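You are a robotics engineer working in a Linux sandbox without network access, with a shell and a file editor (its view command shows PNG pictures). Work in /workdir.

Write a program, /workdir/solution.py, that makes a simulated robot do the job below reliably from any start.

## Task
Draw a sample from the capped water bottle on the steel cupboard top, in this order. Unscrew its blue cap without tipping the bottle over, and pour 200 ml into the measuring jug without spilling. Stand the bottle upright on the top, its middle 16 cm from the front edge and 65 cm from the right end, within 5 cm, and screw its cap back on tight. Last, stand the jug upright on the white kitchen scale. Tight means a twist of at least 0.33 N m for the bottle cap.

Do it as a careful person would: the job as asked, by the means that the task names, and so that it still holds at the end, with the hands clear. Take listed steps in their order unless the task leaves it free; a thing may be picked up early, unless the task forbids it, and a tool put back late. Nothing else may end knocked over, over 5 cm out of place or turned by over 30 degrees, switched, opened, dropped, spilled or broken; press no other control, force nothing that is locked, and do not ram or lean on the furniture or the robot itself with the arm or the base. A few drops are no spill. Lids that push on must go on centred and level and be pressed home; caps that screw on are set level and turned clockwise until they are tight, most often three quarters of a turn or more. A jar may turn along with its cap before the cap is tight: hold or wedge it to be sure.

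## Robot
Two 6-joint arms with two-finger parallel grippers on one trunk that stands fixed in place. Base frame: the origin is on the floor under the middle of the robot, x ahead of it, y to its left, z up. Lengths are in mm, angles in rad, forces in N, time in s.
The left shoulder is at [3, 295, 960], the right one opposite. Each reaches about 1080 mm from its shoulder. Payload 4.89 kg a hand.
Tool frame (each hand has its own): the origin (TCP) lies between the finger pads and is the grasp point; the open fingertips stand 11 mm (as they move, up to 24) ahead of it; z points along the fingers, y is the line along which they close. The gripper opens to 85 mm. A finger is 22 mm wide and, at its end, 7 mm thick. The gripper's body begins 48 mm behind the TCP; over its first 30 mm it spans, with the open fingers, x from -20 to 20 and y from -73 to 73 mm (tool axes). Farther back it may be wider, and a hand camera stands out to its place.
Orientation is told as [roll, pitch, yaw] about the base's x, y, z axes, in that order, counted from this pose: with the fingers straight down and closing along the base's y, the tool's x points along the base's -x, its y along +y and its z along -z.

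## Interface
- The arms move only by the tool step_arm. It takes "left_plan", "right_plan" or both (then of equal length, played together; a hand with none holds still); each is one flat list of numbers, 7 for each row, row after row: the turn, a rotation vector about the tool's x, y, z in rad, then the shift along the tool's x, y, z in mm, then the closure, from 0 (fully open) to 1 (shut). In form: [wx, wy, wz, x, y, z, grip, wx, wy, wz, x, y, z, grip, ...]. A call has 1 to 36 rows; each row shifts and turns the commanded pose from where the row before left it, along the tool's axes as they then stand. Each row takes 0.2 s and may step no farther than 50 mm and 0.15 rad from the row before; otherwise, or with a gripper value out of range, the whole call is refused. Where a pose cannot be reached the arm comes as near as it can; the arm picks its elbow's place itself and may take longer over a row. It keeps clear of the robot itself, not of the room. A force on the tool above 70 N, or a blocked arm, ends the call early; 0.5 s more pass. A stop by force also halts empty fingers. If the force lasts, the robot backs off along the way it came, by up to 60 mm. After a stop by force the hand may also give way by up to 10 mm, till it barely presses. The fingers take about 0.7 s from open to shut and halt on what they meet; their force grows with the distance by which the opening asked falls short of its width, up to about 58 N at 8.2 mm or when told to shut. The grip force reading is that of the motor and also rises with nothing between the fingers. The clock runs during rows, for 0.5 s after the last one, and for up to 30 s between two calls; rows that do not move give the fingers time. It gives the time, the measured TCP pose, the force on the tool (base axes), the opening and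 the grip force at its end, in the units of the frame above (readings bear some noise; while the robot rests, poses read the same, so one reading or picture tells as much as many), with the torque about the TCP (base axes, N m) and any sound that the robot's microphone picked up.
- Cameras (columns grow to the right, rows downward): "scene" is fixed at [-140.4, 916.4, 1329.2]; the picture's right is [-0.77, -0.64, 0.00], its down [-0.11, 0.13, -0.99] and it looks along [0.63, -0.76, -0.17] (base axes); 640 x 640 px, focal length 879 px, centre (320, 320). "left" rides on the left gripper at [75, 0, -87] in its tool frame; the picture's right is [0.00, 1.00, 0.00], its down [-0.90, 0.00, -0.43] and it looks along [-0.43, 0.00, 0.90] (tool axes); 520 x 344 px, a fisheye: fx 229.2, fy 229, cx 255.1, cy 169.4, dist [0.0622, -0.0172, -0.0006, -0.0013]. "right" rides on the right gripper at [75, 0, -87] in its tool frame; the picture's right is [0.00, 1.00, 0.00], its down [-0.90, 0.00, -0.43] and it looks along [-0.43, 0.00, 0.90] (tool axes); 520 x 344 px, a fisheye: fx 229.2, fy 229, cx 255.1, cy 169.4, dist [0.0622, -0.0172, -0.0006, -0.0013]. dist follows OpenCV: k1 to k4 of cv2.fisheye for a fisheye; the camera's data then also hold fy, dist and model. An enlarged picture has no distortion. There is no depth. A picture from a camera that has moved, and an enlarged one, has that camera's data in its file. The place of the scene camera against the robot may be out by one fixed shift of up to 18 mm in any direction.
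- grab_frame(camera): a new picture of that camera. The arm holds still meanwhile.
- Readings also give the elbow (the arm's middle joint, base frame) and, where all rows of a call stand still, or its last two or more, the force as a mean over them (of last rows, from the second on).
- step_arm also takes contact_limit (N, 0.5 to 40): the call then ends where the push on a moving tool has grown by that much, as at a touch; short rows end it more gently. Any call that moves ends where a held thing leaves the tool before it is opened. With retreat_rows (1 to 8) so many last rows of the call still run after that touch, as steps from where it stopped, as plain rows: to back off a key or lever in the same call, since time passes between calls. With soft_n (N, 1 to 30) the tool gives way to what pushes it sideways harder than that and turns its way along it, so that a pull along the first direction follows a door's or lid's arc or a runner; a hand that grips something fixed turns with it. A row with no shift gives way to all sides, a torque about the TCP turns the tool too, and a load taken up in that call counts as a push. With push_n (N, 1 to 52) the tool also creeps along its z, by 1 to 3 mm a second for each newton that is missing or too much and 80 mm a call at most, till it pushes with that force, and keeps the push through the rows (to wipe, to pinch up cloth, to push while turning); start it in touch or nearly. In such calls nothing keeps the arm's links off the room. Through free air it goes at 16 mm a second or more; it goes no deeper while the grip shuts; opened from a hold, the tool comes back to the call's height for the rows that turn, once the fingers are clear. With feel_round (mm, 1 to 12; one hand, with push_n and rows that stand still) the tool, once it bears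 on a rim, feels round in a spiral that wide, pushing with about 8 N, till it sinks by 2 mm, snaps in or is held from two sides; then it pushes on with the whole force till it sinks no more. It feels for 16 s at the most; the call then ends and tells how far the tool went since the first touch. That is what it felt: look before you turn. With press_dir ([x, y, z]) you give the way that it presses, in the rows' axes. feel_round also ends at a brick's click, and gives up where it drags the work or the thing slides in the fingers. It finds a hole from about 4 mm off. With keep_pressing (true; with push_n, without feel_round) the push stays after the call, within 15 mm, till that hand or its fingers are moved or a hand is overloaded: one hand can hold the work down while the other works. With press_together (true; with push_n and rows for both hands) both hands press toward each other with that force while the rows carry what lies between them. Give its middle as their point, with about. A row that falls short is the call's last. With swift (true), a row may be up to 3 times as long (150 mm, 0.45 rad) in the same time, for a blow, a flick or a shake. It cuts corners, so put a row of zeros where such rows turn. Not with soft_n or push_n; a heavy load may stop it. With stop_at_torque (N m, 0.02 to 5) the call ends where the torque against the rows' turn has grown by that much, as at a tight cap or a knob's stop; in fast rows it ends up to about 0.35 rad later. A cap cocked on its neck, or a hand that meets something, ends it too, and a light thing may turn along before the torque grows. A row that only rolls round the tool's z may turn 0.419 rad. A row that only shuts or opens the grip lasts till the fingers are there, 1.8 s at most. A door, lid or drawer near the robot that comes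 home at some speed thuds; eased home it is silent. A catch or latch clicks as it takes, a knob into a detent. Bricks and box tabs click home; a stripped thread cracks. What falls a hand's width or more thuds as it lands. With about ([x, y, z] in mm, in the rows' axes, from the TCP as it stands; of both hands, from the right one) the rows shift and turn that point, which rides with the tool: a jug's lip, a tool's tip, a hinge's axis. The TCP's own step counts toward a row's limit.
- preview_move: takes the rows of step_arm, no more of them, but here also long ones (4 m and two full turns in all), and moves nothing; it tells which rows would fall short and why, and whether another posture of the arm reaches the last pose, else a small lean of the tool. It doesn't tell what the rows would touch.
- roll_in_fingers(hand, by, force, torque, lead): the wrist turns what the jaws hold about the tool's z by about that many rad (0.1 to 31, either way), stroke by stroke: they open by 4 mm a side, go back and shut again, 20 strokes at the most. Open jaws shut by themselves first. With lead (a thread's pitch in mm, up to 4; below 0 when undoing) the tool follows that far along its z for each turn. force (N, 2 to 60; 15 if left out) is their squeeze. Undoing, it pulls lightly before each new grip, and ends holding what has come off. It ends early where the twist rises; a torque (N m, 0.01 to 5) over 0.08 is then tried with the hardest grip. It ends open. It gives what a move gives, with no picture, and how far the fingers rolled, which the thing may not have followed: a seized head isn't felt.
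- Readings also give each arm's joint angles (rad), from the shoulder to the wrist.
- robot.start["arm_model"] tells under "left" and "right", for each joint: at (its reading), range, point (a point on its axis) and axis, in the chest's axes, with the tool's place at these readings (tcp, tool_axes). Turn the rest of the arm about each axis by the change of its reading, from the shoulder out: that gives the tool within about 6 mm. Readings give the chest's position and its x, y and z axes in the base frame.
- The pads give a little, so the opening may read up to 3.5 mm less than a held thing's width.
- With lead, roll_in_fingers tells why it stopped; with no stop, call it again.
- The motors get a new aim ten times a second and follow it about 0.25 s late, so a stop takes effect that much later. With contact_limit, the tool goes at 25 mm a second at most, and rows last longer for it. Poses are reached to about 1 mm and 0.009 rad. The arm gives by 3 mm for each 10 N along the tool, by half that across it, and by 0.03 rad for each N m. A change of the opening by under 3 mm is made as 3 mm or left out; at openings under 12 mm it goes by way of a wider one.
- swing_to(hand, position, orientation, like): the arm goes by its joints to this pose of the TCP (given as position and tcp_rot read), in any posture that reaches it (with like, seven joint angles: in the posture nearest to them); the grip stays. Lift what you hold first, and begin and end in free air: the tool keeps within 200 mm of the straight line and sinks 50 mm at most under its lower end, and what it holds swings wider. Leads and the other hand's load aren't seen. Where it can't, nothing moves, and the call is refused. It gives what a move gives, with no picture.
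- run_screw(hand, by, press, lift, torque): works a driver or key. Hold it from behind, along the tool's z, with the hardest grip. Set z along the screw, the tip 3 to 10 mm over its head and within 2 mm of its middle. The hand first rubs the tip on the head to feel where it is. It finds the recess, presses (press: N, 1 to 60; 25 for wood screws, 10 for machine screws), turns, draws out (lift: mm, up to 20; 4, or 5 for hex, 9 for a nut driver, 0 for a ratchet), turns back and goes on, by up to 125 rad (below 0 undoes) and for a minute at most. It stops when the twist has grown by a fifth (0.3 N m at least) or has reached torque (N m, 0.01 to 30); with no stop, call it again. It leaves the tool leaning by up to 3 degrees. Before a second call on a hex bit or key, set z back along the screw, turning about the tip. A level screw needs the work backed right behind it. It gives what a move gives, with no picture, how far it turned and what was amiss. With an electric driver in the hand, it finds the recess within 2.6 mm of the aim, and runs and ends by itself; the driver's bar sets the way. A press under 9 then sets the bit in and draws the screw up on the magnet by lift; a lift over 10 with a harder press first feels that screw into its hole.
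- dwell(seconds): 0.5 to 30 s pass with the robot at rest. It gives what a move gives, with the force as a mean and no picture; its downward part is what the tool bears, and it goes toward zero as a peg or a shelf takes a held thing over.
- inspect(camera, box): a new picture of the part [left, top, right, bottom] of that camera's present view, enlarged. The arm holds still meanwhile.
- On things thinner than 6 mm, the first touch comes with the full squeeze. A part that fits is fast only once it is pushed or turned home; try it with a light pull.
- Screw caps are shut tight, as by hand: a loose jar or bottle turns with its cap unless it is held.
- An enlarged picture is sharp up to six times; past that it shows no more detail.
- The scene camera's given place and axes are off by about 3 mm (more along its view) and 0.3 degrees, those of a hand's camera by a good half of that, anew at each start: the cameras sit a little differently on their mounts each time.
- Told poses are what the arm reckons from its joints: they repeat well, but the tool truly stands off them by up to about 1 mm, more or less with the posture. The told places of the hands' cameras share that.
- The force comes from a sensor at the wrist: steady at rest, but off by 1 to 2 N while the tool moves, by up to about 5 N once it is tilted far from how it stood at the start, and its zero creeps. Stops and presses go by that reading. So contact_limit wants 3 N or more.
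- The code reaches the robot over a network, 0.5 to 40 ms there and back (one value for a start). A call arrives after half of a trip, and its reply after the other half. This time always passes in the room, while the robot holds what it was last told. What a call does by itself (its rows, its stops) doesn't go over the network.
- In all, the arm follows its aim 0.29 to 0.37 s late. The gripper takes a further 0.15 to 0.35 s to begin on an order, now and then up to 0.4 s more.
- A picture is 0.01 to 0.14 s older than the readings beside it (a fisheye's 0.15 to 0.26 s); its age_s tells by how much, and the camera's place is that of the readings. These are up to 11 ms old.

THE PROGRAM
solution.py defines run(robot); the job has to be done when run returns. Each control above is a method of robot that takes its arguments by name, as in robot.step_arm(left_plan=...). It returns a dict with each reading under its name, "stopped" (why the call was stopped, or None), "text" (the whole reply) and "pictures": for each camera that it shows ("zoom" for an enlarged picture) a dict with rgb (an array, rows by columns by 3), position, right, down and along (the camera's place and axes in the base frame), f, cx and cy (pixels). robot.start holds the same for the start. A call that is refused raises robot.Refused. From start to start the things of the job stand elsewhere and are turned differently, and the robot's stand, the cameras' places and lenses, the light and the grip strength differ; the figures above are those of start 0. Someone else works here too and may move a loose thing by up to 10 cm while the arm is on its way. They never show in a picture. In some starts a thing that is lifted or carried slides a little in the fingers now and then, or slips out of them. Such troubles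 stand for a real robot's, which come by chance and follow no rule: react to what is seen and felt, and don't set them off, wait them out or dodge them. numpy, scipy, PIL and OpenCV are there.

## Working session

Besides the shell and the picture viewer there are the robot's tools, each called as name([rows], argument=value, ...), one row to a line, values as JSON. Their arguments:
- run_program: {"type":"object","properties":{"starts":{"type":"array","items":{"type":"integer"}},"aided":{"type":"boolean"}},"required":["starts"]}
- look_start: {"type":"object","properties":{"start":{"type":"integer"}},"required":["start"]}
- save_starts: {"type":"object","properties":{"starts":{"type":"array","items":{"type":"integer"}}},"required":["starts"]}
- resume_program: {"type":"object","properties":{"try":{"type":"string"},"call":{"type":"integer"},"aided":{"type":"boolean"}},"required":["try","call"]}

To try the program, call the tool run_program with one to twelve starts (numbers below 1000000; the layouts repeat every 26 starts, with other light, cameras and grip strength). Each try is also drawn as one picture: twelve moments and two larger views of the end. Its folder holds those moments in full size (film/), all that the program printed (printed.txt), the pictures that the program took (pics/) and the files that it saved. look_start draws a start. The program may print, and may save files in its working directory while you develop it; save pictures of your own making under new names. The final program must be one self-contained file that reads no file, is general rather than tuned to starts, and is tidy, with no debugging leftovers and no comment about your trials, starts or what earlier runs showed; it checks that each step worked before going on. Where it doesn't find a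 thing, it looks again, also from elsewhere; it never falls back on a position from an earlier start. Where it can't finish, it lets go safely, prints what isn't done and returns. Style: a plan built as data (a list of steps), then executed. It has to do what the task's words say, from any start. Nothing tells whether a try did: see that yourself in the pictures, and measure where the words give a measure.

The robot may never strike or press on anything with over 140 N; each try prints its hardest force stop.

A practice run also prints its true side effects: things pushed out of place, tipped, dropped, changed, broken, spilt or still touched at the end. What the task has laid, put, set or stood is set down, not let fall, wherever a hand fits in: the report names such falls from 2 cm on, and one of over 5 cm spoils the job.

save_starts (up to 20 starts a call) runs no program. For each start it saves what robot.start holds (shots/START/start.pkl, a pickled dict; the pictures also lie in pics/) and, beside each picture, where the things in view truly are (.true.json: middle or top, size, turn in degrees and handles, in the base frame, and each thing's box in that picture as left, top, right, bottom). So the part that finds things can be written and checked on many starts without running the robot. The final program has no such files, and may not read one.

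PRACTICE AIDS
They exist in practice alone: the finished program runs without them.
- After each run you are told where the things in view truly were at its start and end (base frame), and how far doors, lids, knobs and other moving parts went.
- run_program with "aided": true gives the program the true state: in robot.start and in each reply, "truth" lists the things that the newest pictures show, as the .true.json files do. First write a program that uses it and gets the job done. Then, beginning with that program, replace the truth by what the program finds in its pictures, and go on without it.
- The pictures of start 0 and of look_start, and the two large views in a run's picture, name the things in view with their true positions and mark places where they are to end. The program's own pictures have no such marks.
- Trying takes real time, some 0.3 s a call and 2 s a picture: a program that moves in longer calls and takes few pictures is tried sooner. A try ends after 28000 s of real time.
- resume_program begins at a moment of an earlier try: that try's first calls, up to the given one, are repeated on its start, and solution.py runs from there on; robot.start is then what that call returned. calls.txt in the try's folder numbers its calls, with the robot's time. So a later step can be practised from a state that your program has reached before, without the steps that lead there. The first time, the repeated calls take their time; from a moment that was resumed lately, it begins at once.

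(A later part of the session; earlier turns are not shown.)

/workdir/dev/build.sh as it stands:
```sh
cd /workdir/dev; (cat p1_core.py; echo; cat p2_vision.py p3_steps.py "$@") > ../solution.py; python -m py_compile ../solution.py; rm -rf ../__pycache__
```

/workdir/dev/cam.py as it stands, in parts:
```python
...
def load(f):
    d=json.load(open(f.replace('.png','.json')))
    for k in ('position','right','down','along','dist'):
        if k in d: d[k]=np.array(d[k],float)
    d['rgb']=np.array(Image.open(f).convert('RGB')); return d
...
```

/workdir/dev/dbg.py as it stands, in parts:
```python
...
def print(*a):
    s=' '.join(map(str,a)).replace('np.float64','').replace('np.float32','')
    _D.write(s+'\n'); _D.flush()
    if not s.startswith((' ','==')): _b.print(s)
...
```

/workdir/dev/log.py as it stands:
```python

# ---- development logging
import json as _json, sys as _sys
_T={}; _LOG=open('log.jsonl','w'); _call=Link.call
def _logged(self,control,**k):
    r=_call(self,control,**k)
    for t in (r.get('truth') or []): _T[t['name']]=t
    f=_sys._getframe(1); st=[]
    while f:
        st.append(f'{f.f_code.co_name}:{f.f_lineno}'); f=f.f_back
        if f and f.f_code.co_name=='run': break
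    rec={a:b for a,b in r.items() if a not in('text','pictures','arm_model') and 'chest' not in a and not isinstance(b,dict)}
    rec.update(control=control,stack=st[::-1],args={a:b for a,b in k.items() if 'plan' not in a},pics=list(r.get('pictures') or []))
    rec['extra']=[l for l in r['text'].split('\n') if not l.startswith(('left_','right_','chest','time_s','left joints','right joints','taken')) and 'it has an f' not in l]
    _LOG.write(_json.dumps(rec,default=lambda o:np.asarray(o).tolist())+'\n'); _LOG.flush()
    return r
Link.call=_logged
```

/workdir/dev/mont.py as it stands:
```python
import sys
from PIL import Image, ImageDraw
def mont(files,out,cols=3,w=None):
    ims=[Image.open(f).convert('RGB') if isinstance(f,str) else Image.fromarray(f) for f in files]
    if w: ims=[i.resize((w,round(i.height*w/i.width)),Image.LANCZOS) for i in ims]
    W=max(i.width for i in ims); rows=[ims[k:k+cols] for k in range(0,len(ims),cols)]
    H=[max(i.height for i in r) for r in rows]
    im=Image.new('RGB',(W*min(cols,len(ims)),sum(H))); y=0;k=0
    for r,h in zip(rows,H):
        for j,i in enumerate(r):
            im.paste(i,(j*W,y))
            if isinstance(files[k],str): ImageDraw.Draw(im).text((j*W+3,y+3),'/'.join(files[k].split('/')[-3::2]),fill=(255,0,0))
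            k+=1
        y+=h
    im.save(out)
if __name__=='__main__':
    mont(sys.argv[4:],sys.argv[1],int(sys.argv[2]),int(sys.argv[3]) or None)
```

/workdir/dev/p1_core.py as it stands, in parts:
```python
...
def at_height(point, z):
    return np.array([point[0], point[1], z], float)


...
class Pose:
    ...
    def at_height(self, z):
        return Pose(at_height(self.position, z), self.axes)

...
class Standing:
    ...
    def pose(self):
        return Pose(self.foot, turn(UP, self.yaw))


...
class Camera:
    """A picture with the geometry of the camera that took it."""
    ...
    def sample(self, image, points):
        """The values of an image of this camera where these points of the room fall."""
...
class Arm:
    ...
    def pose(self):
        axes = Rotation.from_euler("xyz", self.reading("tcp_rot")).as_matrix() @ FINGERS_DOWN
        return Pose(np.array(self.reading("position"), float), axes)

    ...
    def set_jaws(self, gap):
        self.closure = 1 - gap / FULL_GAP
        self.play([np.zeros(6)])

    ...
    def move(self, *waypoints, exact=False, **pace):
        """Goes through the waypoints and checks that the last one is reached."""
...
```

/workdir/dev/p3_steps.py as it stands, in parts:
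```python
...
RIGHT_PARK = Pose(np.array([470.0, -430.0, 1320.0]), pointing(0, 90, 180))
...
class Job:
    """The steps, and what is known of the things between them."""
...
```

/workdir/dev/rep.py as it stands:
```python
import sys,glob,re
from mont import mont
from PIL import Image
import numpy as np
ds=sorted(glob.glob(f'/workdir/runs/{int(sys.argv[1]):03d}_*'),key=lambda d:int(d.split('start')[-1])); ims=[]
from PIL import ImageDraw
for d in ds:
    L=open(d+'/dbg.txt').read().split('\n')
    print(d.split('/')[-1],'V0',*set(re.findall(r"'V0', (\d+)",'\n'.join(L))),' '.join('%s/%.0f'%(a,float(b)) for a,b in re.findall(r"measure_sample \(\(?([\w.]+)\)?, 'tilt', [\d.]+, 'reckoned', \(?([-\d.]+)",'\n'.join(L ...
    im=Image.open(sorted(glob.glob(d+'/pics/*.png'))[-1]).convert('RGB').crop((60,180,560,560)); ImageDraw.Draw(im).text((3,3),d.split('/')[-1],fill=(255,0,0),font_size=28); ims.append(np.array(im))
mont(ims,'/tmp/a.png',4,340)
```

View /workdir/runs/022_start16/film.png

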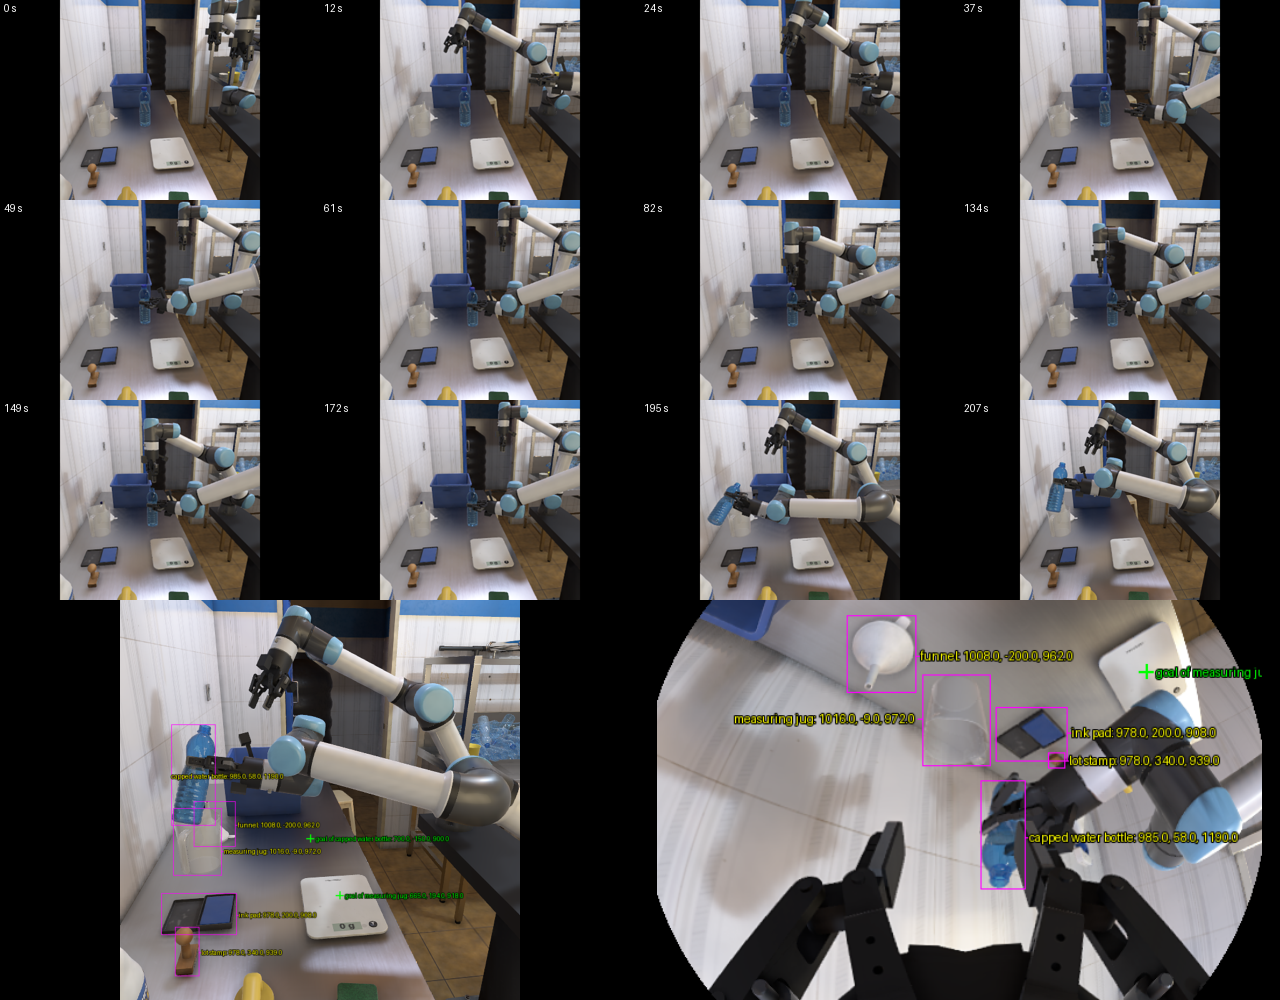

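```bash
cd /workdir/dev; cat lg.py; python lg.py 022_start16 56 72 right; sed -n 58,70p ../runs/022_start16/calls.txt | cut -c1-200; ls ../runs/022_start16/film ../runs/022_start16/pics
```

```text
import json,sys,glob,numpy as np
def recs(run):
    run=str(run)
    if '_' in run: n,s=run.split('_'); d=f'/workdir/runs/{int(n):03d}_start{s}'
    else: d=glob.glob(f'/workdir/runs/{int(run):03d}_*')[0]
    R=[json.loads(l) for l in open(d+'/log.jsonl')]
    P=sorted(glob.glob(d+'/pics/*.png'))[3:]; k=0
    for r in R:
        r['files']=P[k:k+len(r['pics'])]; k+=len(r['pics'])
    return d,R
if __name__=='__main__':
    d,R=recs(sys.argv[1]); a=int(sys.argv[2]); b=int(sys.argv[3]) if len(sys.argv)>3 else None; h=sys.argv[4] if len(sys.argv)>4 else 'right'
    for i,r in list(enumerate(R,1))[a:b]:
        st=[s for s in r['stack'] if s.split(':')[0] not in('play','travel','call','<listcomp>','enlarged')][-2:]
        if r['control'] in('grab_frame','inspect'): print(i,r['control'],st,[f.split('/')[-1] for f in r['files']]); continue
        print(i,r.get('time_s'),r['control'],st,r.get(h+'_position'),r.get(h+'_tcp_rot'),'F',r.get(h+'_force'),'gap',r.get(h+'_finger_gap'),r.get(h+'_gripper_force'),r.get(h+'_joint angles') if len(sys.argv)>5 else '',r['extra'])
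58 83.5 s step_arm
59 84.3 s step_arm
60 85.1 s step_arm
61 125.2 s roll_in_fingers
62 126.8 s step_arm
63 131.2 s step_arm
64 134.3 s step_arm
65 136.3 s step_arm
66 137.8 s step_arm
67 139.2 s step_arm
68 140.9 s step_arm
69 141.7 s step_arm
70 145.0 s step_arm
../runs/022_start16/film:
00_0s.png
01_12s.png
02_24s.png
03_37s.png
04_49s.png
05_61s.png
06_82s.png
07_134s.png
08_149s.png
09_172s.png
10_195s.png
11_207s.png

../runs/022_start16/pics:
000_left.json
000_left.png
000_right.json
000_right.png
000_scene.json
000_scene.png
002_right.json
002_right.png
007_zoom.json
007_zoom.png
010_zoom.json
010_zoom.png
012_zoom.json
012_zoom.png
014_zoom.json
014_zoom.png
017_zoom.json
017_zoom.png
019_zoom.json
019_zoom.png
021_zoom.json
021_zoom.png
024_zoom.json
024_zoom.png
026_zoom.json
026_zoom.png
029_zoom.json
029_zoom.png
035_left.json
035_left.png
037_left.json
037_left.png
044_left.json
044_left.png
047_left.json
047_left.png
050_left.json
050_left.png
058_left.json
058_left.png
064_zoom.json
064_zoom.png
067_zoom.json
067_zoom.png
091_zoom.json
091_zoom.png
094_zoom.json
094_zoom.png
097_zoom.json
097_zoom.png
101_left.json
101_left.png
104_left.json
104_left.png
107_zoom.json
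107_zoom.png
113_left.json
113_left.pngTraceback (most recent call last):
  File "/workdir/dev/lg.py", line 12, in <module>
    d,R=recs(sys.argv[1]); a=int(sys.argv[2]); b=int(sys.argv[3]) if len(sys.argv)>3 else None; h=sys.argv[4] if len(sys.argv)>4 else 'right'
        ~~~~^^^^^^^^^^^^^
  File "/workdir/dev/lg.py", line 6, in recs
    R=[json.loads(l) for l in open(d+'/log.jsonl')]
                              ~~~~^^^^^^^^^^^^^^^^
FileNotFoundError: [Errno 2] No such file or directory: '/workdir/runs/022_startstart16/log.jsonl'
```

```bash
cd /workdir/dev; python lg.py 22_16 59 70 right
```

```text
60 85.1 step_arm ['move:411', '_count:1566'] [720.6, -82.0, 1144.7] [-0.003, 0.004, 0.295] F [-0.2, 0.2, -0.3] gap 56.4 0.0  []
61 125.2 roll_in_fingers ['roll_cap:1244', '_count:1566'] [722.0, -81.1, 1155.0] [-0.002, 0.005, 2.913] F [0.5, 0.7, -0.7] gap 30.8 55.7  ['fingers rolled: -8.901', 'strokes: 4', 'stopped: it has come off its thread and is still held']
62 126.8 step_arm ['move:406', '_count:1566'] [721.8, -81.2, 1179.8] [-0.002, 0.005, 2.913] F [-0.3, 0.1, -0.4] gap 30.8 55.5  []
63 131.2 step_arm ['move:406', '_count:1566'] [721.8, -80.8, 1180.6] [-0.002, -0.003, 0.295] F [0.4, 0.3, -0.6] gap 30.8 55.6  []
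64 134.3 step_arm ['move:406', '_count:1566'] [781.0, -259.0, 1180.3] [0.0, 0.0, 0.051] F [0.4, 0.9, -1.0] gap 30.8 55.7  []
65 136.3 step_arm ['move:406', '_count:1566'] [781.2, -258.9, 1081.1] [0.0, 0.0, 0.051] F [0.1, -0.2, -0.2] gap 0.0 44.8  ['heard: thud', 'stopped in row 8 (right hand): the held thing left the tool; the commanded pose is now the measured one']
66 137.8 step_arm ['set_jaws:373', '_count:1566'] [781.2, -258.9, 1081.0] [0.0, 0.0, 0.051] F [0.1, 0.3, -0.4] gap 56.4 0.1  []
67 139.2 step_arm ['raise_right:1014', '_count:1566'] [781.2, -258.9, 1106.0] [0.0, 0.0, 0.051] F [0.8, 0.1, -0.9] gap 56.4 0.1  []
68 140.9 step_arm ['raise_right:1015', '_count:1566'] [781.2, -258.9, 1179.4] [0.0, 0.0, 0.051] F [0.1, 0.7, -0.6] gap 56.4 0.0  []
69 141.7 step_arm ['move:406', '_count:1566'] [781.2, -258.9, 1179.4] [0.0, 0.0, 0.042] F [0.8, 0.3, -0.1] gap 56.4 0.1  []
70 145.0 step_arm ['move:406', '_count:1566'] [469.7, -429.0, 1320.2] [-0.002, 0.002, 0.0] F [0.4, 0.2, 0.1] gap 56.4 0.1  []
```

run_program(starts=[1,5,9,11,17,18,21,14])

```text
start 1: the program ran to its end; ended at 385 s after 167 calls; force stops 0; side effects: none; picture: runs/023_start1/film.png
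truly, at the start (base frame, mm): capped water bottle middle [709.0, -91.0, 1017.0], turned -33.0 degrees; measuring jug middle [837.0, -90.0, 972.0], turned -98.0 degrees; packing cupboard top top [842.0, -100.0, 900.0], turned -90.0 degrees; kitchen scale pan top [665.0, 194.0, 918.0], turned -180.0 degrees; bottle cap middle [709.0, -91.0, 1130.0], turned -33.0 degrees; kitchen scale tare button middle [610.0, 298.0, 919.0], slid to -0.0 (shut 0.0, open 2.0)
truly, at the end (base frame, mm): capped water bottle middle [703.0, -147.0, 1017.0], turned -41.0 degrees; measuring jug middle [671.0, 177.0, 990.0], turned -64.0 degrees; packing cupboard top top [842.0, -100.0, 900.0], turned -90.0 degrees; kitchen scale pan top [665.0, 194.0, 918.0], turned -180.0 degrees; kitchen scale tare button middle [610.0, 298.0, 919.0], slid to -0.0 (shut 0.0, open 2.0); kitchen scale middle [665.0, 212.0, 909.0], turned -180.0 degrees; bottle cap middle [703.0, -147.0, 1130.0], turned -40.0 degrees; sponge middle [688.0, 500.0, 916.0]
truly, parts that move: kitchen scale tare button slides from 0 (shut) to 2 (open) mm: -0 at the start, -0 to -0 on the way, -0 at the end
The jug holds 203 ml.
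The cap bears 0.71 N m.
The job is done.

start 5: the program ran to its end; ended at 383 s after 165 calls; force stops 0; side effects: none; picture: runs/023_start5/film.png
truly, at the start (base frame, mm): capped water bottle middle [724.0, -130.0, 1017.0], turned -92.0 degrees; measuring jug middle [956.0, -29.0, 972.0], turned -154.0 degrees; packing cupboard top top [842.0, -150.0, 900.0], turned -90.0 degrees; kitchen scale pan top [665.0, 144.0, 918.0], turned 180.0 degrees; bottle cap middle [724.0, -130.0, 1130.0], turned -92.0 degrees; kitchen scale tare button middle [610.0, 248.0, 919.0], slid to -0.0 (shut 0.0, open 2.0); kitchen scale middle [665.0, 162.0, 909.0], turned 180.0 degrees
truly, at the end (base frame, mm): capped water bottle middle [703.0, -197.0, 1017.0], turned -103.0 degrees; measuring jug middle [655.0, 145.0, 990.0], turned -167.0 degrees; packing cupboard top top [842.0, -150.0, 900.0], turned -90.0 degrees; kitchen scale pan top [665.0, 144.0, 918.0], turned 180.0 degrees; kitchen scale tare button middle [610.0, 248.0, 919.0], slid to -0.0 (shut 0.0, open 2.0); kitchen scale middle [665.0, 162.0, 909.0], turned 180.0 degrees; bottle cap middle [703.0, -197.0, 1130.0], turned -104.0 degrees; sponge middle [688.0, 450.0, 916.0]
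truly, parts that move: kitchen scale tare button slides from 0 (shut) to 2 (open) mm: -0 at the start, -0 to -0 on the way, -0 at the end; descaler spray trigger turns from 0 (shut) to 20 (open) degrees: -0 at the start, -0 to -0 on the way, -0 at the end
The jug holds 199 ml.
The cap bears 0.65 N m.
The job is done.

start 9: the program ran to its end; ended at 388 s after 170 calls; force stops 0; side effects: none; picture: runs/023_start9/film.png
truly, at the start (base frame, mm): capped water bottle middle [685.0, -69.0, 1017.0], turned -26.0 degrees; measuring jug middle [785.0, 70.0, 972.0], turned 180.0 degrees; packing cupboard top top [842.0, -100.0, 900.0], turned -90.0 degrees; kitchen scale pan top [665.0, 194.0, 918.0], turned 180.0 degrees; bottle cap middle [685.0, -69.0, 1130.0], turned -26.0 degrees
truly, at the end (base frame, mm): capped water bottle middle [702.0, -149.0, 1017.0], turned -31.0 degrees; measuring jug middle [650.0, 194.0, 990.0], turned -176.0 degrees; packing cupboard top top [842.0, -100.0, 900.0], turned -90.0 degrees; kitchen scale pan top [665.0, 194.0, 918.0], turned 180.0 degrees; kitchen scale tare button middle [610.0, 298.0, 919.0], slid to -0.0 (shut 0.0, open 2.0); kitchen scale middle [665.0, 212.0, 909.0], turned 180.0 degrees; bottle cap middle [702.0, -149.0, 1130.0], turned -41.0 degrees; sponge middle [688.0, 500.0, 916.0]
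truly, parts that move: kitchen scale tare button slides from 0 (shut) to 2 (open) mm: -0 at the start, -0 to -0 on the way, -0 at the end; descaler spray trigger turns from 0 (shut) to 20 (open) degrees: -0 at the start, -0 to -0 on the way, -0 at the end
The jug holds 197 ml.
The cap bears 0.70 N m.
The job is done.

start 11: the program ran to its end; ended at 395 s after 162 calls; force stops 0; side effects: none; picture: runs/023_start11/film.png
truly, at the start (base frame, mm): capped water bottle middle [714.0, -64.0, 1017.0], turned -123.0 degrees; measuring jug middle [970.0, 18.0, 972.0], turned -86.0 degrees; packing cupboard top top [842.0, -100.0, 900.0], turned -90.0 degrees; kitchen scale pan top [665.0, 194.0, 918.0], turned 180.0 degrees; bottle cap middle [714.0, -64.0, 1130.0], turned -123.0 degrees
truly, at the end (base frame, mm): capped water bottle middle [700.0, -145.0, 1017.0], turned -139.0 degrees; measuring jug middle [671.0, 175.0, 990.0], turned -62.0 degrees; packing cupboard top top [842.0, -100.0, 900.0], turned -90.0 degrees; kitchen scale pan top [665.0, 194.0, 918.0], turned 180.0 degrees; kitchen scale tare button middle [610.0, 298.0, 919.0], slid to -0.0 (shut 0.0, open 2.0); kitchen scale middle [665.0, 212.0, 909.0], turned 180.0 degrees; bottle cap middle [700.0, -145.0, 1130.0], turned -144.0 degrees; sponge middle [688.0, 500.0, 916.0]
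truly, parts that move: kitchen scale tare button slides from 0 (shut) to 2 (open) mm: -0 at the start, -0 to -0 on the way, -0 at the end; descaler spray trigger turns from 0 (shut) to 20 (open) degrees: -0 at the start, -0 to -0 on the way, -0 at the end
The jug holds 201 ml.
The cap bears 0.61 N m.
The job is done.

start 17: the program ran to its end; ended at 414 s after 174 calls; force stops 0; side effects: none; picture: runs/023_start17/film.png
truly, at the start (base frame, mm): capped water bottle middle [760.0, -67.0, 1017.0], turned 129.0 degrees; measuring jug middle [903.0, -39.0, 972.0], turned -93.0 degrees; packing cupboard top top [842.0, -100.0, 900.0], turned -90.0 degrees; kitchen scale pan top [665.0, 194.0, 918.0], turned 180.0 degrees; bottle cap middle [760.0, -67.0, 1130.0], turned 129.0 degrees
truly, at the end (base frame, mm): capped water bottle middle [705.0, -150.0, 1017.0], turned 109.0 degrees; measuring jug middle [670.0, 177.0, 990.0], turned -60.0 degrees; packing cupboard top top [842.0, -100.0, 900.0], turned -90.0 degrees; kitchen scale pan top [665.0, 194.0, 918.0], turned -180.0 degrees; kitchen scale tare button middle [610.0, 298.0, 919.0], slid to -0.0 (shut 0.0, open 2.0); kitchen scale middle [665.0, 212.0, 909.0], turned -180.0 degrees; bottle cap middle [705.0, -150.0, 1130.0], turned 109.0 degrees; sponge middle [688.0, 500.0, 916.0]
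truly, parts that move: kitchen scale tare button slides from 0 (shut) to 2 (open) mm: -0 at the start, -0 to -0 on the way, -0 at the end
The jug holds 199 ml.
The cap bears 0.63 N m.
The job is done.

start 18: the program ran to its end; ended at 400 s after 176 calls; force stops 0; side effects: none; picture: runs/023_start18/film.png
truly, at the start (base frame, mm): capped water bottle middle [750.0, -77.0, 1017.0], turned -136.0 degrees; measuring jug middle [785.0, 70.0, 972.0], turned 180.0 degrees; packing cupboard top top [842.0, -100.0, 900.0], turned -90.0 degrees; kitchen scale pan top [665.0, 194.0, 918.0], turned 180.0 degrees; bottle cap middle [750.0, -77.0, 1130.0], turned -136.0 degrees
truly, at the end (base frame, mm): capped water bottle middle [703.0, -154.0, 1017.0], turned -175.0 degrees; measuring jug middle [661.0, 191.0, 990.0], turned -165.0 degrees; packing cupboard top top [842.0, -100.0, 900.0], turned -90.0 degrees; kitchen scale pan top [665.0, 194.0, 918.0], turned 180.0 degrees; kitchen scale tare button middle [610.0, 298.0, 919.0], slid to -0.0 (shut 0.0, open 2.0); kitchen scale middle [665.0, 212.0, 909.0], turned 180.0 degrees; bottle cap middle [703.0, -154.0, 1130.0], turned -170.0 degrees; sponge middle [688.0, 500.0, 916.0]
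truly, parts that move: kitchen scale tare button slides from 0 (shut) to 2 (open) mm: -0 at the start, -0 to -0 on the way, -0 at the end; descaler spray trigger turns from 0 (shut) to 20 (open) degrees: -0 at the start, -0 to -0 on the way, -0 at the end
The jug holds 207 ml.
The cap bears 0.68 N m.
The job is done.

start 21: the program ran to its end; ended at 394 s after 160 calls; force stops 0; side effects: none; picture: runs/023_start21/film.png
truly, at the start (base frame, mm): capped water bottle middle [735.0, -96.0, 1017.0], turned 141.0 degrees; measuring jug middle [963.0, 31.0, 972.0], turned 32.0 degrees; packing cupboard top top [892.0, -100.0, 900.0], turned -90.0 degrees; kitchen scale pan top [715.0, 194.0, 918.0], turned 180.0 degrees; bottle cap middle [735.0, -96.0, 1130.0], turned 141.0 degrees
truly, at the end (base frame, mm): capped water bottle middle [757.0, -155.0, 1017.0], turned 149.0 degrees; measuring jug middle [729.0, 200.0, 990.0], turned 28.0 degrees; packing cupboard top top [892.0, -100.0, 900.0], turned -90.0 degrees; kitchen scale pan top [715.0, 194.0, 918.0], turned 180.0 degrees; kitchen scale tare button middle [660.0, 298.0, 919.0], slid to -0.0 (shut 0.0, open 2.0); kitchen scale middle [715.0, 212.0, 909.0], turned 180.0 degrees; bottle cap middle [757.0, -155.0, 1130.0], turned 135.0 degrees
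truly, parts that move: kitchen scale tare button slides from 0 (shut) to 2 (open) mm: -0 at the start, -0 to -0 on the way, -0 at the end; descaler spray trigger turns from 0 (shut) to 20 (open) degrees: -0 at the start, -0 to -0 on the way, -0 at the end
The jug holds 202 ml.
The cap bears 0.71 N m.
The job is done.

start 14: the program ran to its end; ended at 397 s after 170 calls; force stops 0; side effects: none; picture: runs/023_start14/film.png
truly, at the start (base frame, mm): capped water bottle middle [744.0, -64.0, 1017.0], turned 27.0 degrees; measuring jug middle [959.0, -17.0, 972.0], turned 164.0 degrees; packing cupboard top top [842.0, -100.0, 900.0], turned -90.0 degrees; kitchen scale pan top [665.0, 194.0, 918.0], turned 180.0 degrees
truly, at the end (base frame, mm): capped water bottle middle [702.0, -150.0, 1017.0], turned 41.0 degrees; measuring jug middle [655.0, 200.0, 990.0], turned 171.0 degrees; packing cupboard top top [842.0, -100.0, 900.0], turned -90.0 degrees; kitchen scale pan top [665.0, 194.0, 918.0], turned 180.0 degrees; kitchen scale tare button middle [610.0, 298.0, 919.0], slid to -0.0 (shut 0.0, open 2.0); kitchen scale middle [665.0, 212.0, 909.0], turned 180.0 degrees; bottle cap middle [702.0, -150.0, 1130.0], turned 10.0 degrees; sponge middle [688.0, 500.0, 916.0]
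truly, parts that move: kitchen scale tare button slides from 0 (shut) to 2 (open) mm: -0 at the start, -0 to -0 on the way, -0 at the end
The jug holds 206 ml.
The cap bears 0.61 N m.
The job is done.
```

```bash
cd /workdir/dev; python rep.py 23
```

```text
023_start1 V0 505 94.2/103 161.1/171 173.5/215 180.2/215 188.8/215 204.3/215 203.3/-63
023_start5 V0 544 115.7/116 170.6/170 181.2/199 183.1/199 198.5/199 199.5/-25
023_start9 V0 542 115.7/117 163.9/165 180.2/202 190.8/202 198.5/202 196.6/-27
023_start11 V0 400 95.1/113 173.5/200 179.2/226 191.7/226 210.1/226 201.4/-168
023_start14 V0 479 122.3/118 165.8/165 173.5/206 187.9/206 192.7/206 197.5/206 206.2/-89
023_start17 V0 425 100.7/118 170.6/190 192.7/233 199.5/233 199.5/-144
023_start18 V0 479 116.6/110 162.0/164 176.4/215 178.3/215 198.5/217 207.2/-89
023_start21 V0 472 100.7/113 182.1/193 197.5/215 202.3/-97
```

View /tmp/a.png

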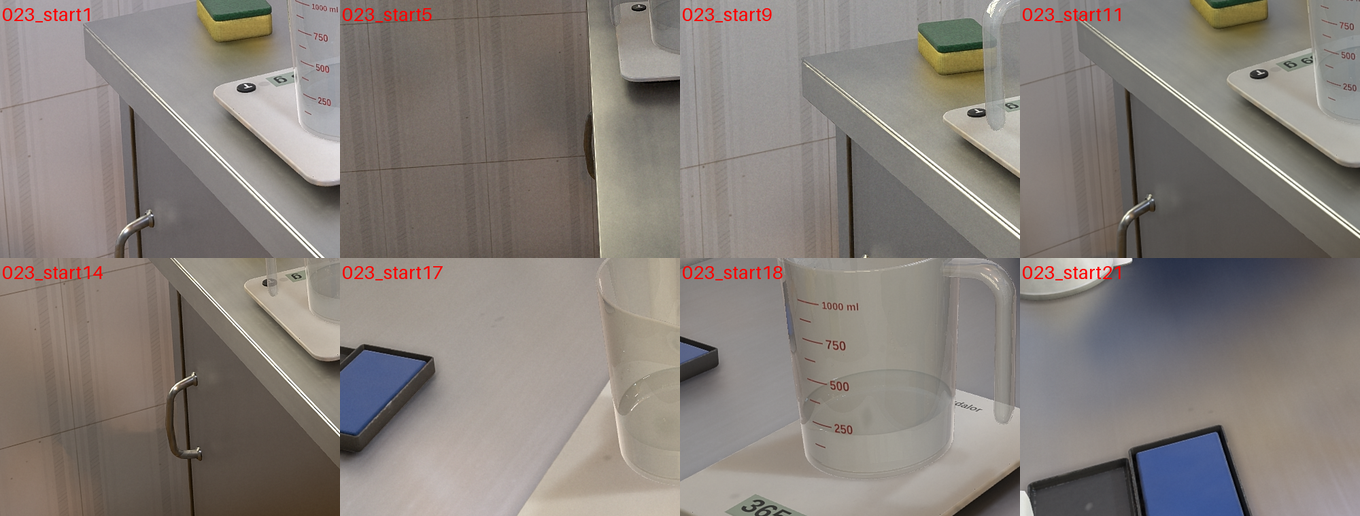

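```bash
cd /workdir/dev; cat > rep.py <<'EOF'
"""pour readings and a rectified montage of the scale's display from the pictures of a run"""
import sys,glob,re,json,os
from mont import mont
from PIL import Image, ImageDraw
import numpy as np
exec(open('p1_core.py').read())
ds=sorted(glob.glob(f'/workdir/runs/{int(sys.argv[1]):03d}_*'),key=lambda d:int(d.split('start')[-1])); ims=[]
def cam(f):
    j=json.load(open(f[:-4]+'.json')); j['rgb']=np.array(Image.open(f).convert('RGB')); return Camera(j)
for d in ds:
    T=open(d+'/dbg.txt').read() if os.path.exists(d+'/dbg.txt') else ''
    print(d.split('/')[-1],'V0',*set(re.findall(r"'V0', (\d+)",T)),' '.join('%s/%.0f'%(a,float(b)) for a,b in re.findall(r"measure_sample \(\(?([\w.]+)\)?, 'tilt', [\d.]+, 'reckoned', \(?([-\d.]+)",T)))
    s=re.findall(r"find \('scale', \[([-\d.]+), ([-\d.]+)",T)
    if not s: continue
    x,y=map(float,s[-1]); row=[]
    X,Y=np.meshgrid(np.arange(x-45,x+45,0.5),np.arange(y+130,y+80,-0.5)); P=np.stack([X,Y,0*X+918],-1)[::-1,::-1]
    for f in sorted(glob.glob(d+'/pics/*.png'))[-3:]:
        c=cam(f); row.append(c.sample(c.rgb,P).astype(np.uint8))
    im=Image.fromarray(np.vstack(row)); ImageDraw.Draw(im).text((3,3),d.split('/')[-1],fill=(255,0,0),font_size=16); ims.append(np.array(im))
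mont(ims,'/tmp/a.png',6,200)
EOF
python rep.py 23 >/dev/null; cat mont.py; cat ../runs/023_start1/pics/000_scene.json | head -c 600
```

```text
import sys
from PIL import Image, ImageDraw
def mont(files,out,cols=3,w=None):
    ims=[Image.open(f).convert('RGB') if isinstance(f,str) else Image.fromarray(f) for f in files]
    if w: ims=[i.resize((w,round(i.height*w/i.width)),Image.LANCZOS) for i in ims]
    W=max(i.width for i in ims); rows=[ims[k:k+cols] for k in range(0,len(ims),cols)]
    H=[max(i.height for i in r) for r in rows]
    im=Image.new('RGB',(W*min(cols,len(ims)),sum(H))); y=0;k=0
    for r,h in zip(rows,H):
        for j,i in enumerate(r):
            im.paste(i,(j*W,y))
            if isinstance(files[k],str): ImageDraw.Draw(im).text((j*W+3,y+3),'/'.join(files[k].split('/')[-3::2]),fill=(255,0,0))
            k+=1
        y+=h
    im.save(out)
if __name__=='__main__':
    mont(sys.argv[4:],sys.argv[1],int(sys.argv[2]),int(sys.argv[3]) or None)
{"position": [192.6, -633.7, 1366.3], "right": [0.8402, -0.5424, 0.0], "down": [-0.1205, -0.1867, -0.975], "along": [0.5288, 0.8191, -0.2223], "f": 818.5, "cx": 320.0, "cy": 320.0, "age_s": 0.043}
```

View /tmp/a.png

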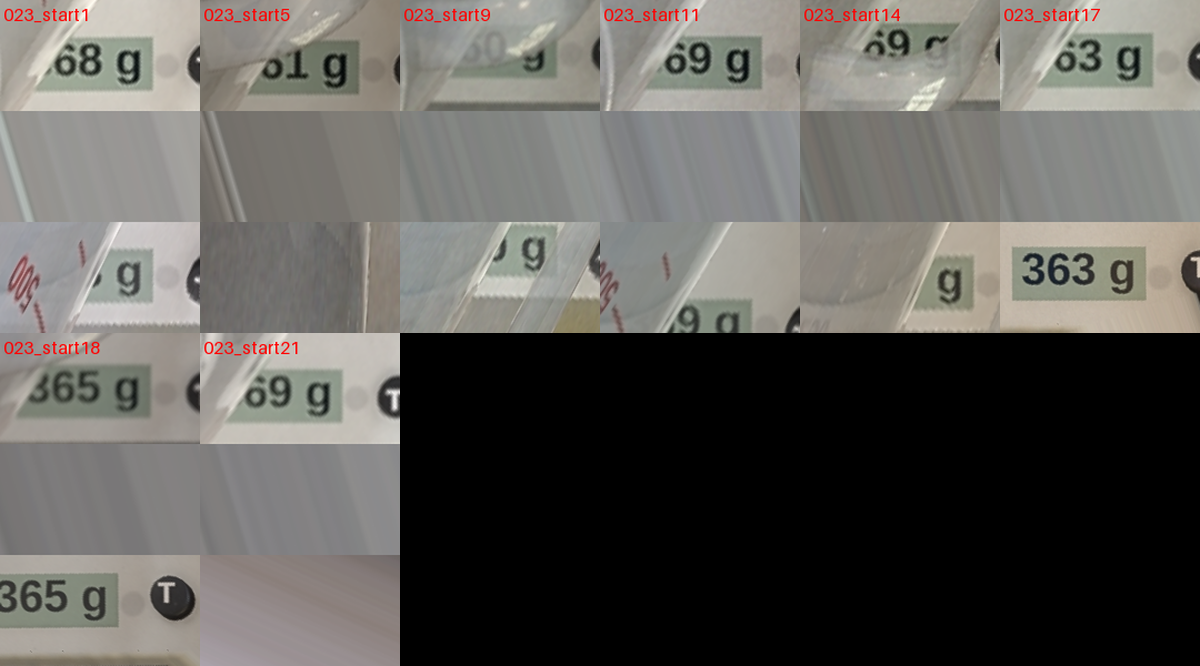

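```bash
cd /workdir/dev; cat exp.py; cat > /tmp/x.py <<'EOF'

def run(robot):
    job=Job(robot)
    def show(tag):
        r=robot.grab_frame(camera='right')
        _b.print(tag,r['time_s'],[t for t in r['truth'] if 'cap'==t['name'][-3:]])
        r=robot.grab_frame(camera='scene')
        _b.print(tag,r['time_s'],[t for t in r['truth'] if 'cap'==t['name'][-3:]])
    show('a')
    job.right.set_jaws(85)
    show('b')
    job.right.move(job.right.pose.at_height(1300))
    show('c')
    job.right.move(RIGHT_PARK)
    show('d')
EOF
sh build.sh log.py dbg.py /tmp/x.py
```

```text
def resumed(robot):
    st=dict(robot.start); pics={}
    r=robot.dwell(seconds=0.5); st.update(r)
    for c in ('left','right'):
        g=robot.grab_frame(camera=c); pics.update(g['pictures'])
        for t in g.get('truth') or []: _T[t['name']]=t
    st['pictures']=pics; robot.start=st
    job=Job(robot)
    return job
```

```bash
cd /workdir/dev; sed -i 's/job=Job(robot)/job=resumed(robot)/' /tmp/x.py; sh build.sh log.py dbg.py exp.py /tmp/x.py; python chk.py | tail -3
```

```text
undefined []
unused ['TOP_DEPTH', 'level_of']
long [642, 674, 1530, 1531, 1532, 1554, 1558, 1559, 1565]
```

resume_program(try="runs/022_start16", call=65, aided=true)

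```text
start 16: the program crashed; ended at 137 s after 4 calls; force stops 0; side effects: sealed is still touched; picture: runs/024_start16/film.png
truly, at the start (base frame, mm): capped water bottle middle [765.0, -88.0, 1017.0], turned -141.0 degrees; measuring jug middle [1016.0, -9.0, 972.0], turned 76.0 degrees; packing cupboard top top [842.0, -100.0, 900.0], turned -90.0 degrees; kitchen scale pan top [665.0, 194.0, 918.0], turned 180.0 degrees
truly, at the end (base frame, mm): capped water bottle middle [721.0, -81.0, 1017.0], turned -138.0 degrees; measuring jug middle [1016.0, -9.0, 972.0], turned 76.0 degrees; packing cupboard top top [842.0, -100.0, 900.0], turned -90.0 degrees; kitchen scale pan top [665.0, 194.0, 918.0], turned 180.0 degrees; funnel middle [1008.0, -200.0, 962.0], turned -180.0 degrees; kitchen scale middle [665.0, 212.0, 909.0], turned 180.0 degrees; delivery crate middle [848.0, -560.0, 990.0], turned -90.0 degrees; ink pad middle [978.0, 200.0, 908.0], turned -90.0 degrees; kitchen scale tare button middle [610.0, 298.0, 919.0], slid to -0.0 (shut 0.0, open 2.0); bottle cap middle [1092.0, -484.0, 910.0], turned 170.0 degrees
truly, parts that move: kitchen scale tare button slides from 0 (shut) to 2 (open) mm: -0 at the start, -0 to -0 on the way, -0 at the end
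Traceback (most recent call last):
  File "solution.py", line 1595, in run
    show('a')
    ~~~~^^^^^
  File "solution.py", line 1592, in show
    _b.print(tag,r['time_s'],[t for t in r['truth'] if 'cap'==t['name'][-3:]])
                 ~^^^^^^^^^^
KeyError: 'time_s'
```

```bash
cd /workdir/dev; sed -i "s/r\['time_s'\],//" /tmp/x.py; sh build.sh log.py dbg.py exp.py /tmp/x.py; grep -h -o '{[^{]*delivery crate[^}]*}' ../runs/024_start16/log.jsonl | head -2; python - <<'EOF'
import json
for l in open('/workdir/runs/024_start16/log.jsonl'):
    r=json.loads(l)
    for t in r.get('truth') or []:
        if 'cap'==t['name'][-3:] or 'crate' in t['name']: print(r['control'],t)
EOF
```

```text
(no output)
```

resume_program(try="runs/022_start16", call=65, aided=true)

```text
start 16: the program crashed; ended at 146 s after 12 calls; force stops 0; side effects: sealed is still touched; picture: runs/025_start16/film.png
truly, at the start (base frame, mm): capped water bottle middle [765.0, -88.0, 1017.0], turned -141.0 degrees; measuring jug middle [1016.0, -9.0, 972.0], turned 76.0 degrees; packing cupboard top top [842.0, -100.0, 900.0], turned -90.0 degrees; kitchen scale pan top [665.0, 194.0, 918.0], turned 180.0 degrees
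truly, at the end (base frame, mm): capped water bottle middle [721.0, -81.0, 1017.0], turned -138.0 degrees; measuring jug middle [1016.0, -9.0, 972.0], turned 76.0 degrees; packing cupboard top top [842.0, -100.0, 900.0], turned -90.0 degrees; kitchen scale pan top [665.0, 194.0, 918.0], turned 180.0 degrees; bottle cap middle [796.0, -251.0, 907.0], turned -152.0 degrees; kitchen scale middle [665.0, 212.0, 909.0], turned 180.0 degrees; funnel middle [1008.0, -200.0, 962.0], turned 180.0 degrees; ink pad middle [978.0, 200.0, 908.0], turned -90.0 degrees; kitchen scale tare button middle [610.0, 298.0, 919.0], slid to -0.0 (shut 0.0, open 2.0); delivery crate middle [848.0, -560.0, 990.0], turned -90.0 degrees
truly, parts that move: kitchen scale tare button slides from 0 (shut) to 2 (open) mm: -0 at the start, -0 to -0 on the way, -0 at the end
a [{'name': 'bottle cap', 'centre': [781.0, -259.0, 922.0], 'size': [32.0, 31.0, 14.0], 'yaw': -152.0, 'tilt': 0, 'foot_top_z': [915.0, 929.0]}]
a [{'name': 'bottle cap', 'centre': [781.0, -259.0, 922.0], 'size': [32.0, 31.0, 14.0], 'yaw': -152.0, 'tilt': 0, 'foot_top_z': [915.0, 929.0]}]
b [{'name': 'bottle cap', 'centre': [796.0, -251.0, 907.0], 'size': [32.0, 31.0, 14.0], 'yaw': -152.0, 'tilt': 0, 'foot_top_z': [900.0, 913.0]}]
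b [{'name': 'bottle cap', 'centre': [796.0, -251.0, 907.0], 'size': [32.0, 31.0, 14.0], 'yaw': -152.0, 'tilt': 0, 'foot_top_z': [900.0, 913.0]}]
Traceback (most recent call last):
  File "solution.py", line 1598, in run
    job.right.move(job.right.pose.at_height(1300))
    ~~~~~~~~~~~~~~^^^^^^^^^^^^^^^^^^^^^^^^^^^^^^^^
  File "solution.py", line 415, in move
    raise Trouble(f"the {self.name} hand did not get to its aim: {stopped or f'{distance:.0f} mm short'}")
<run_path>.Trouble: the right hand did not get to its aim: 48 mm short
```

```bash
cd /workdir/dev; cat > /tmp/x.py <<'EOF'

def run(robot):
    def show(tag):
        r=robot.grab_frame(camera='right')
        _b.print(tag,[(t['centre'],t['yaw'],t['tilt']) for t in r['truth'] if 'cap'==t['name'][-3:]])
    show('0')
    for i in range(6):
        r=robot.dwell(seconds=0.5); show((r['time_s'],[l for l in r['text'].split('\n') if 'heard' in l]))
EOF
sh build.sh log.py dbg.py /tmp/x.py
```

```text
(no output)
```

resume_program(try="runs/022_start16", call=65, aided=true)

```text
start 16: the program ran to its end; ended at 144 s after 13 calls; force stops 0; side effects: sealed is still touched; sealed/cap is still touched; picture: runs/026_start16/film.png
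truly, at the start (base frame, mm): capped water bottle middle [765.0, -88.0, 1017.0], turned -141.0 degrees; measuring jug middle [1016.0, -9.0, 972.0], turned 76.0 degrees; packing cupboard top top [842.0, -100.0, 900.0], turned -90.0 degrees; kitchen scale pan top [665.0, 194.0, 918.0], turned 180.0 degrees
truly, at the end (base frame, mm): capped water bottle middle [721.0, -81.0, 1017.0], turned -138.0 degrees; measuring jug middle [1016.0, -9.0, 972.0], turned 76.0 degrees; packing cupboard top top [842.0, -100.0, 900.0], turned -90.0 degrees; kitchen scale pan top [665.0, 194.0, 918.0], turned 180.0 degrees; bottle cap middle [781.0, -259.0, 922.0], turned -152.0 degrees; funnel middle [1008.0, -200.0, 962.0], turned 180.0 degrees; delivery crate middle [848.0, -560.0, 990.0], turned -90.0 degrees; kitchen scale middle [665.0, 212.0, 909.0], turned 180.0 degrees; ink pad middle [978.0, 200.0, 908.0], turned -90.0 degrees; kitchen scale tare button middle [610.0, 298.0, 919.0], slid to -0.0 (shut 0.0, open 2.0)
truly, parts that move: kitchen scale tare button slides from 0 (shut) to 2 (open) mm: -0 at the start, -0 to -0 on the way, -0 at the end
0 [([781.0, -259.0, 922.0], -152.0, 0)]
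(139.2, []) [([781.0, -259.0, 922.0], -152.0, 0)]
(140.2, []) [([781.0, -259.0, 922.0], -152.0, 0)]
(141.3, []) [([781.0, -259.0, 922.0], -152.0, 0)]
(142.3, []) [([781.0, -259.0, 922.0], -152.0, 0)]
(143.4, []) [([781.0, -259.0, 922.0], -152.0, 0)]
(144.4, []) [([781.0, -259.0, 922.0], -152.0, 0)]
```

```bash
cd /workdir/dev; ls ../runs/026_start16/pics ../runs/025_start16/pics; python mont.py /tmp/a.png 3 520 ../runs/026_start16/pics/00[01]_right.png $(ls ../runs/025_start16/pics/*_right.png | tail -2) $(ls ../runs/025_start16/pics/*_scene.png | tail -2)
```

```text
../runs/025_start16/pics:
084_left.json
084_left.png
085_right.json
085_right.png
086_right.json
086_right.png
087_scene.json
087_scene.png
089_right.json
089_right.png
090_scene.json
090_scene.png

../runs/026_start16/pics:
083_right.json
083_right.png
085_right.json
085_right.png
087_right.json
087_right.png
089_right.json
089_right.png
092_right.json
092_right.png
094_right.json
094_right.png
096_right.json
096_right.pngTraceback (most recent call last):
  File "/workdir/dev/mont.py", line 17, in <module>
    mont(sys.argv[4:],sys.argv[1],int(sys.argv[2]),int(sys.argv[3]) or None)
    ~~~~^^^^^^^^^^^^^^^^^^^^^^^^^^^^^^^^^^^^^^^^^^^^^^^^^^^^^^^^^^^^^^^^^^^^
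  File "/workdir/dev/mont.py", line 4, in mont
    ims=[Image.open(f).convert('RGB') if isinstance(f,str) else Image.fromarray(f) for f in files]
         ~~~~~~~~~~^^^
    fp = builtins.open(filename, "rb")
FileNotFoundError: [Errno 2] No such file or directory: '../runs/026_start16/pics/00[01]_right.png'
```

View /tmp/a.png

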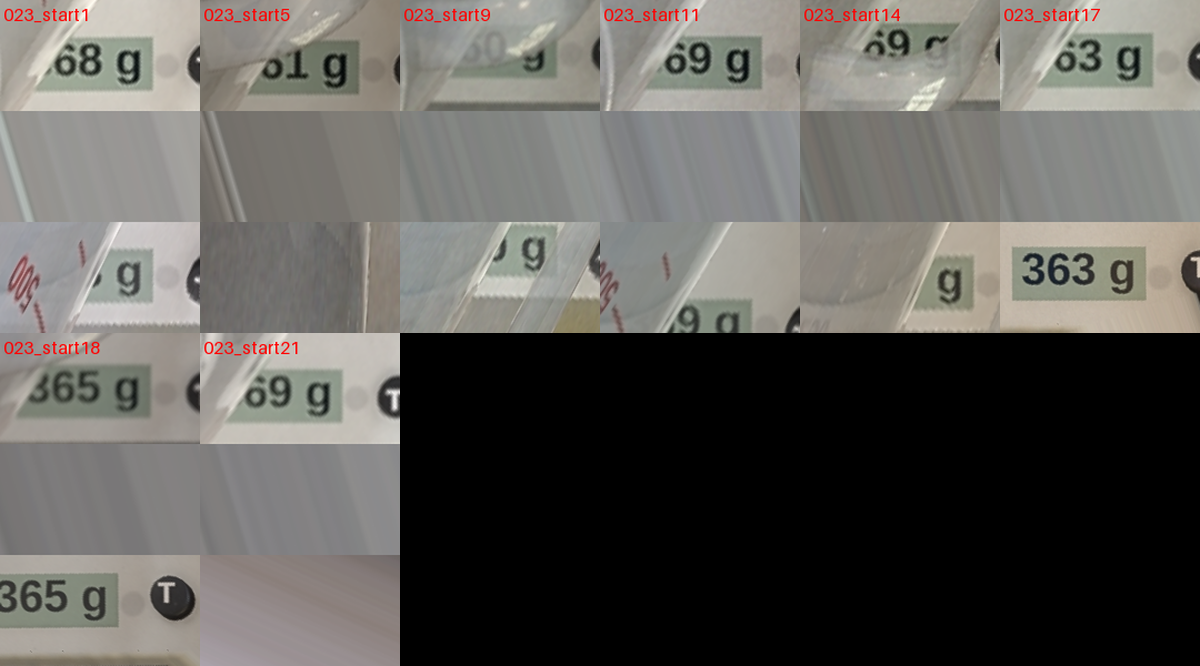

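```bash
cd /workdir/dev; for r in 24 25 26; do python lg.py ${r}_16 0 3 right 2>&1 | cut -c1-250; tail -n +63 ../runs/0${r}_start16/calls.txt | head -5; done; ls ../runs/024_start16/pics; python mont.py /tmp/a.png 3 450 $(ls ../runs/024_start16/pics/*_right.png | tail -1) ../runs/026_start16/pics/083_right.png $(ls ../runs/025_start16/pics/*_right.png | tail -1)
```

```text
63 131.2 s step_arm
64 134.3 s step_arm
65 136.3 s step_arm
66 137.4 s dwell
67 137.4 s grab_frame
1 140.7 step_arm ['set_jaws:374', '_count:1571'] [781.5, -259.0, 937.5] [0.0, 0.0, 0.045] F [0.4, 0.7, -0.1] gap 85.1 0.0  []
2 143.6 step_arm ['move:407', '_count:1571'] [780.1, -259.2, 1245.3] [0.0, -0.006, 0.045] F [-0.1, 0.0, -0.3] gap 85.1 0.0  ['right hand out of reach, approached as far as the arm can: row 10 (row 10: joint 3 at its end (1 is at the shoulder); short 
3 144.4 step_arm ['move:412', '_count:1571'] [778.9, -259.2, 1246.8] [0.0, -0.006, 0.045] F [-0.1, 0.6, -0.7] gap 85.1 0.1  ['right hand out of reach, approached as far as the arm can: row 1 (row 1: joint 3 at its end (1 is at the shoulder); short by
63 131.2 s step_arm
64 134.3 s step_arm
65 138.1 s step_arm
66 139.2 s dwell
67 139.2 s grab_frame
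63 131.2 s step_arm
64 134.3 s step_arm
65 138.1 s step_arm
66 138.2 s grab_frame
67 139.2 s dwell
083_left.json
083_left.png
084_right.json
084_right.png
085_right.json
085_right.png
```

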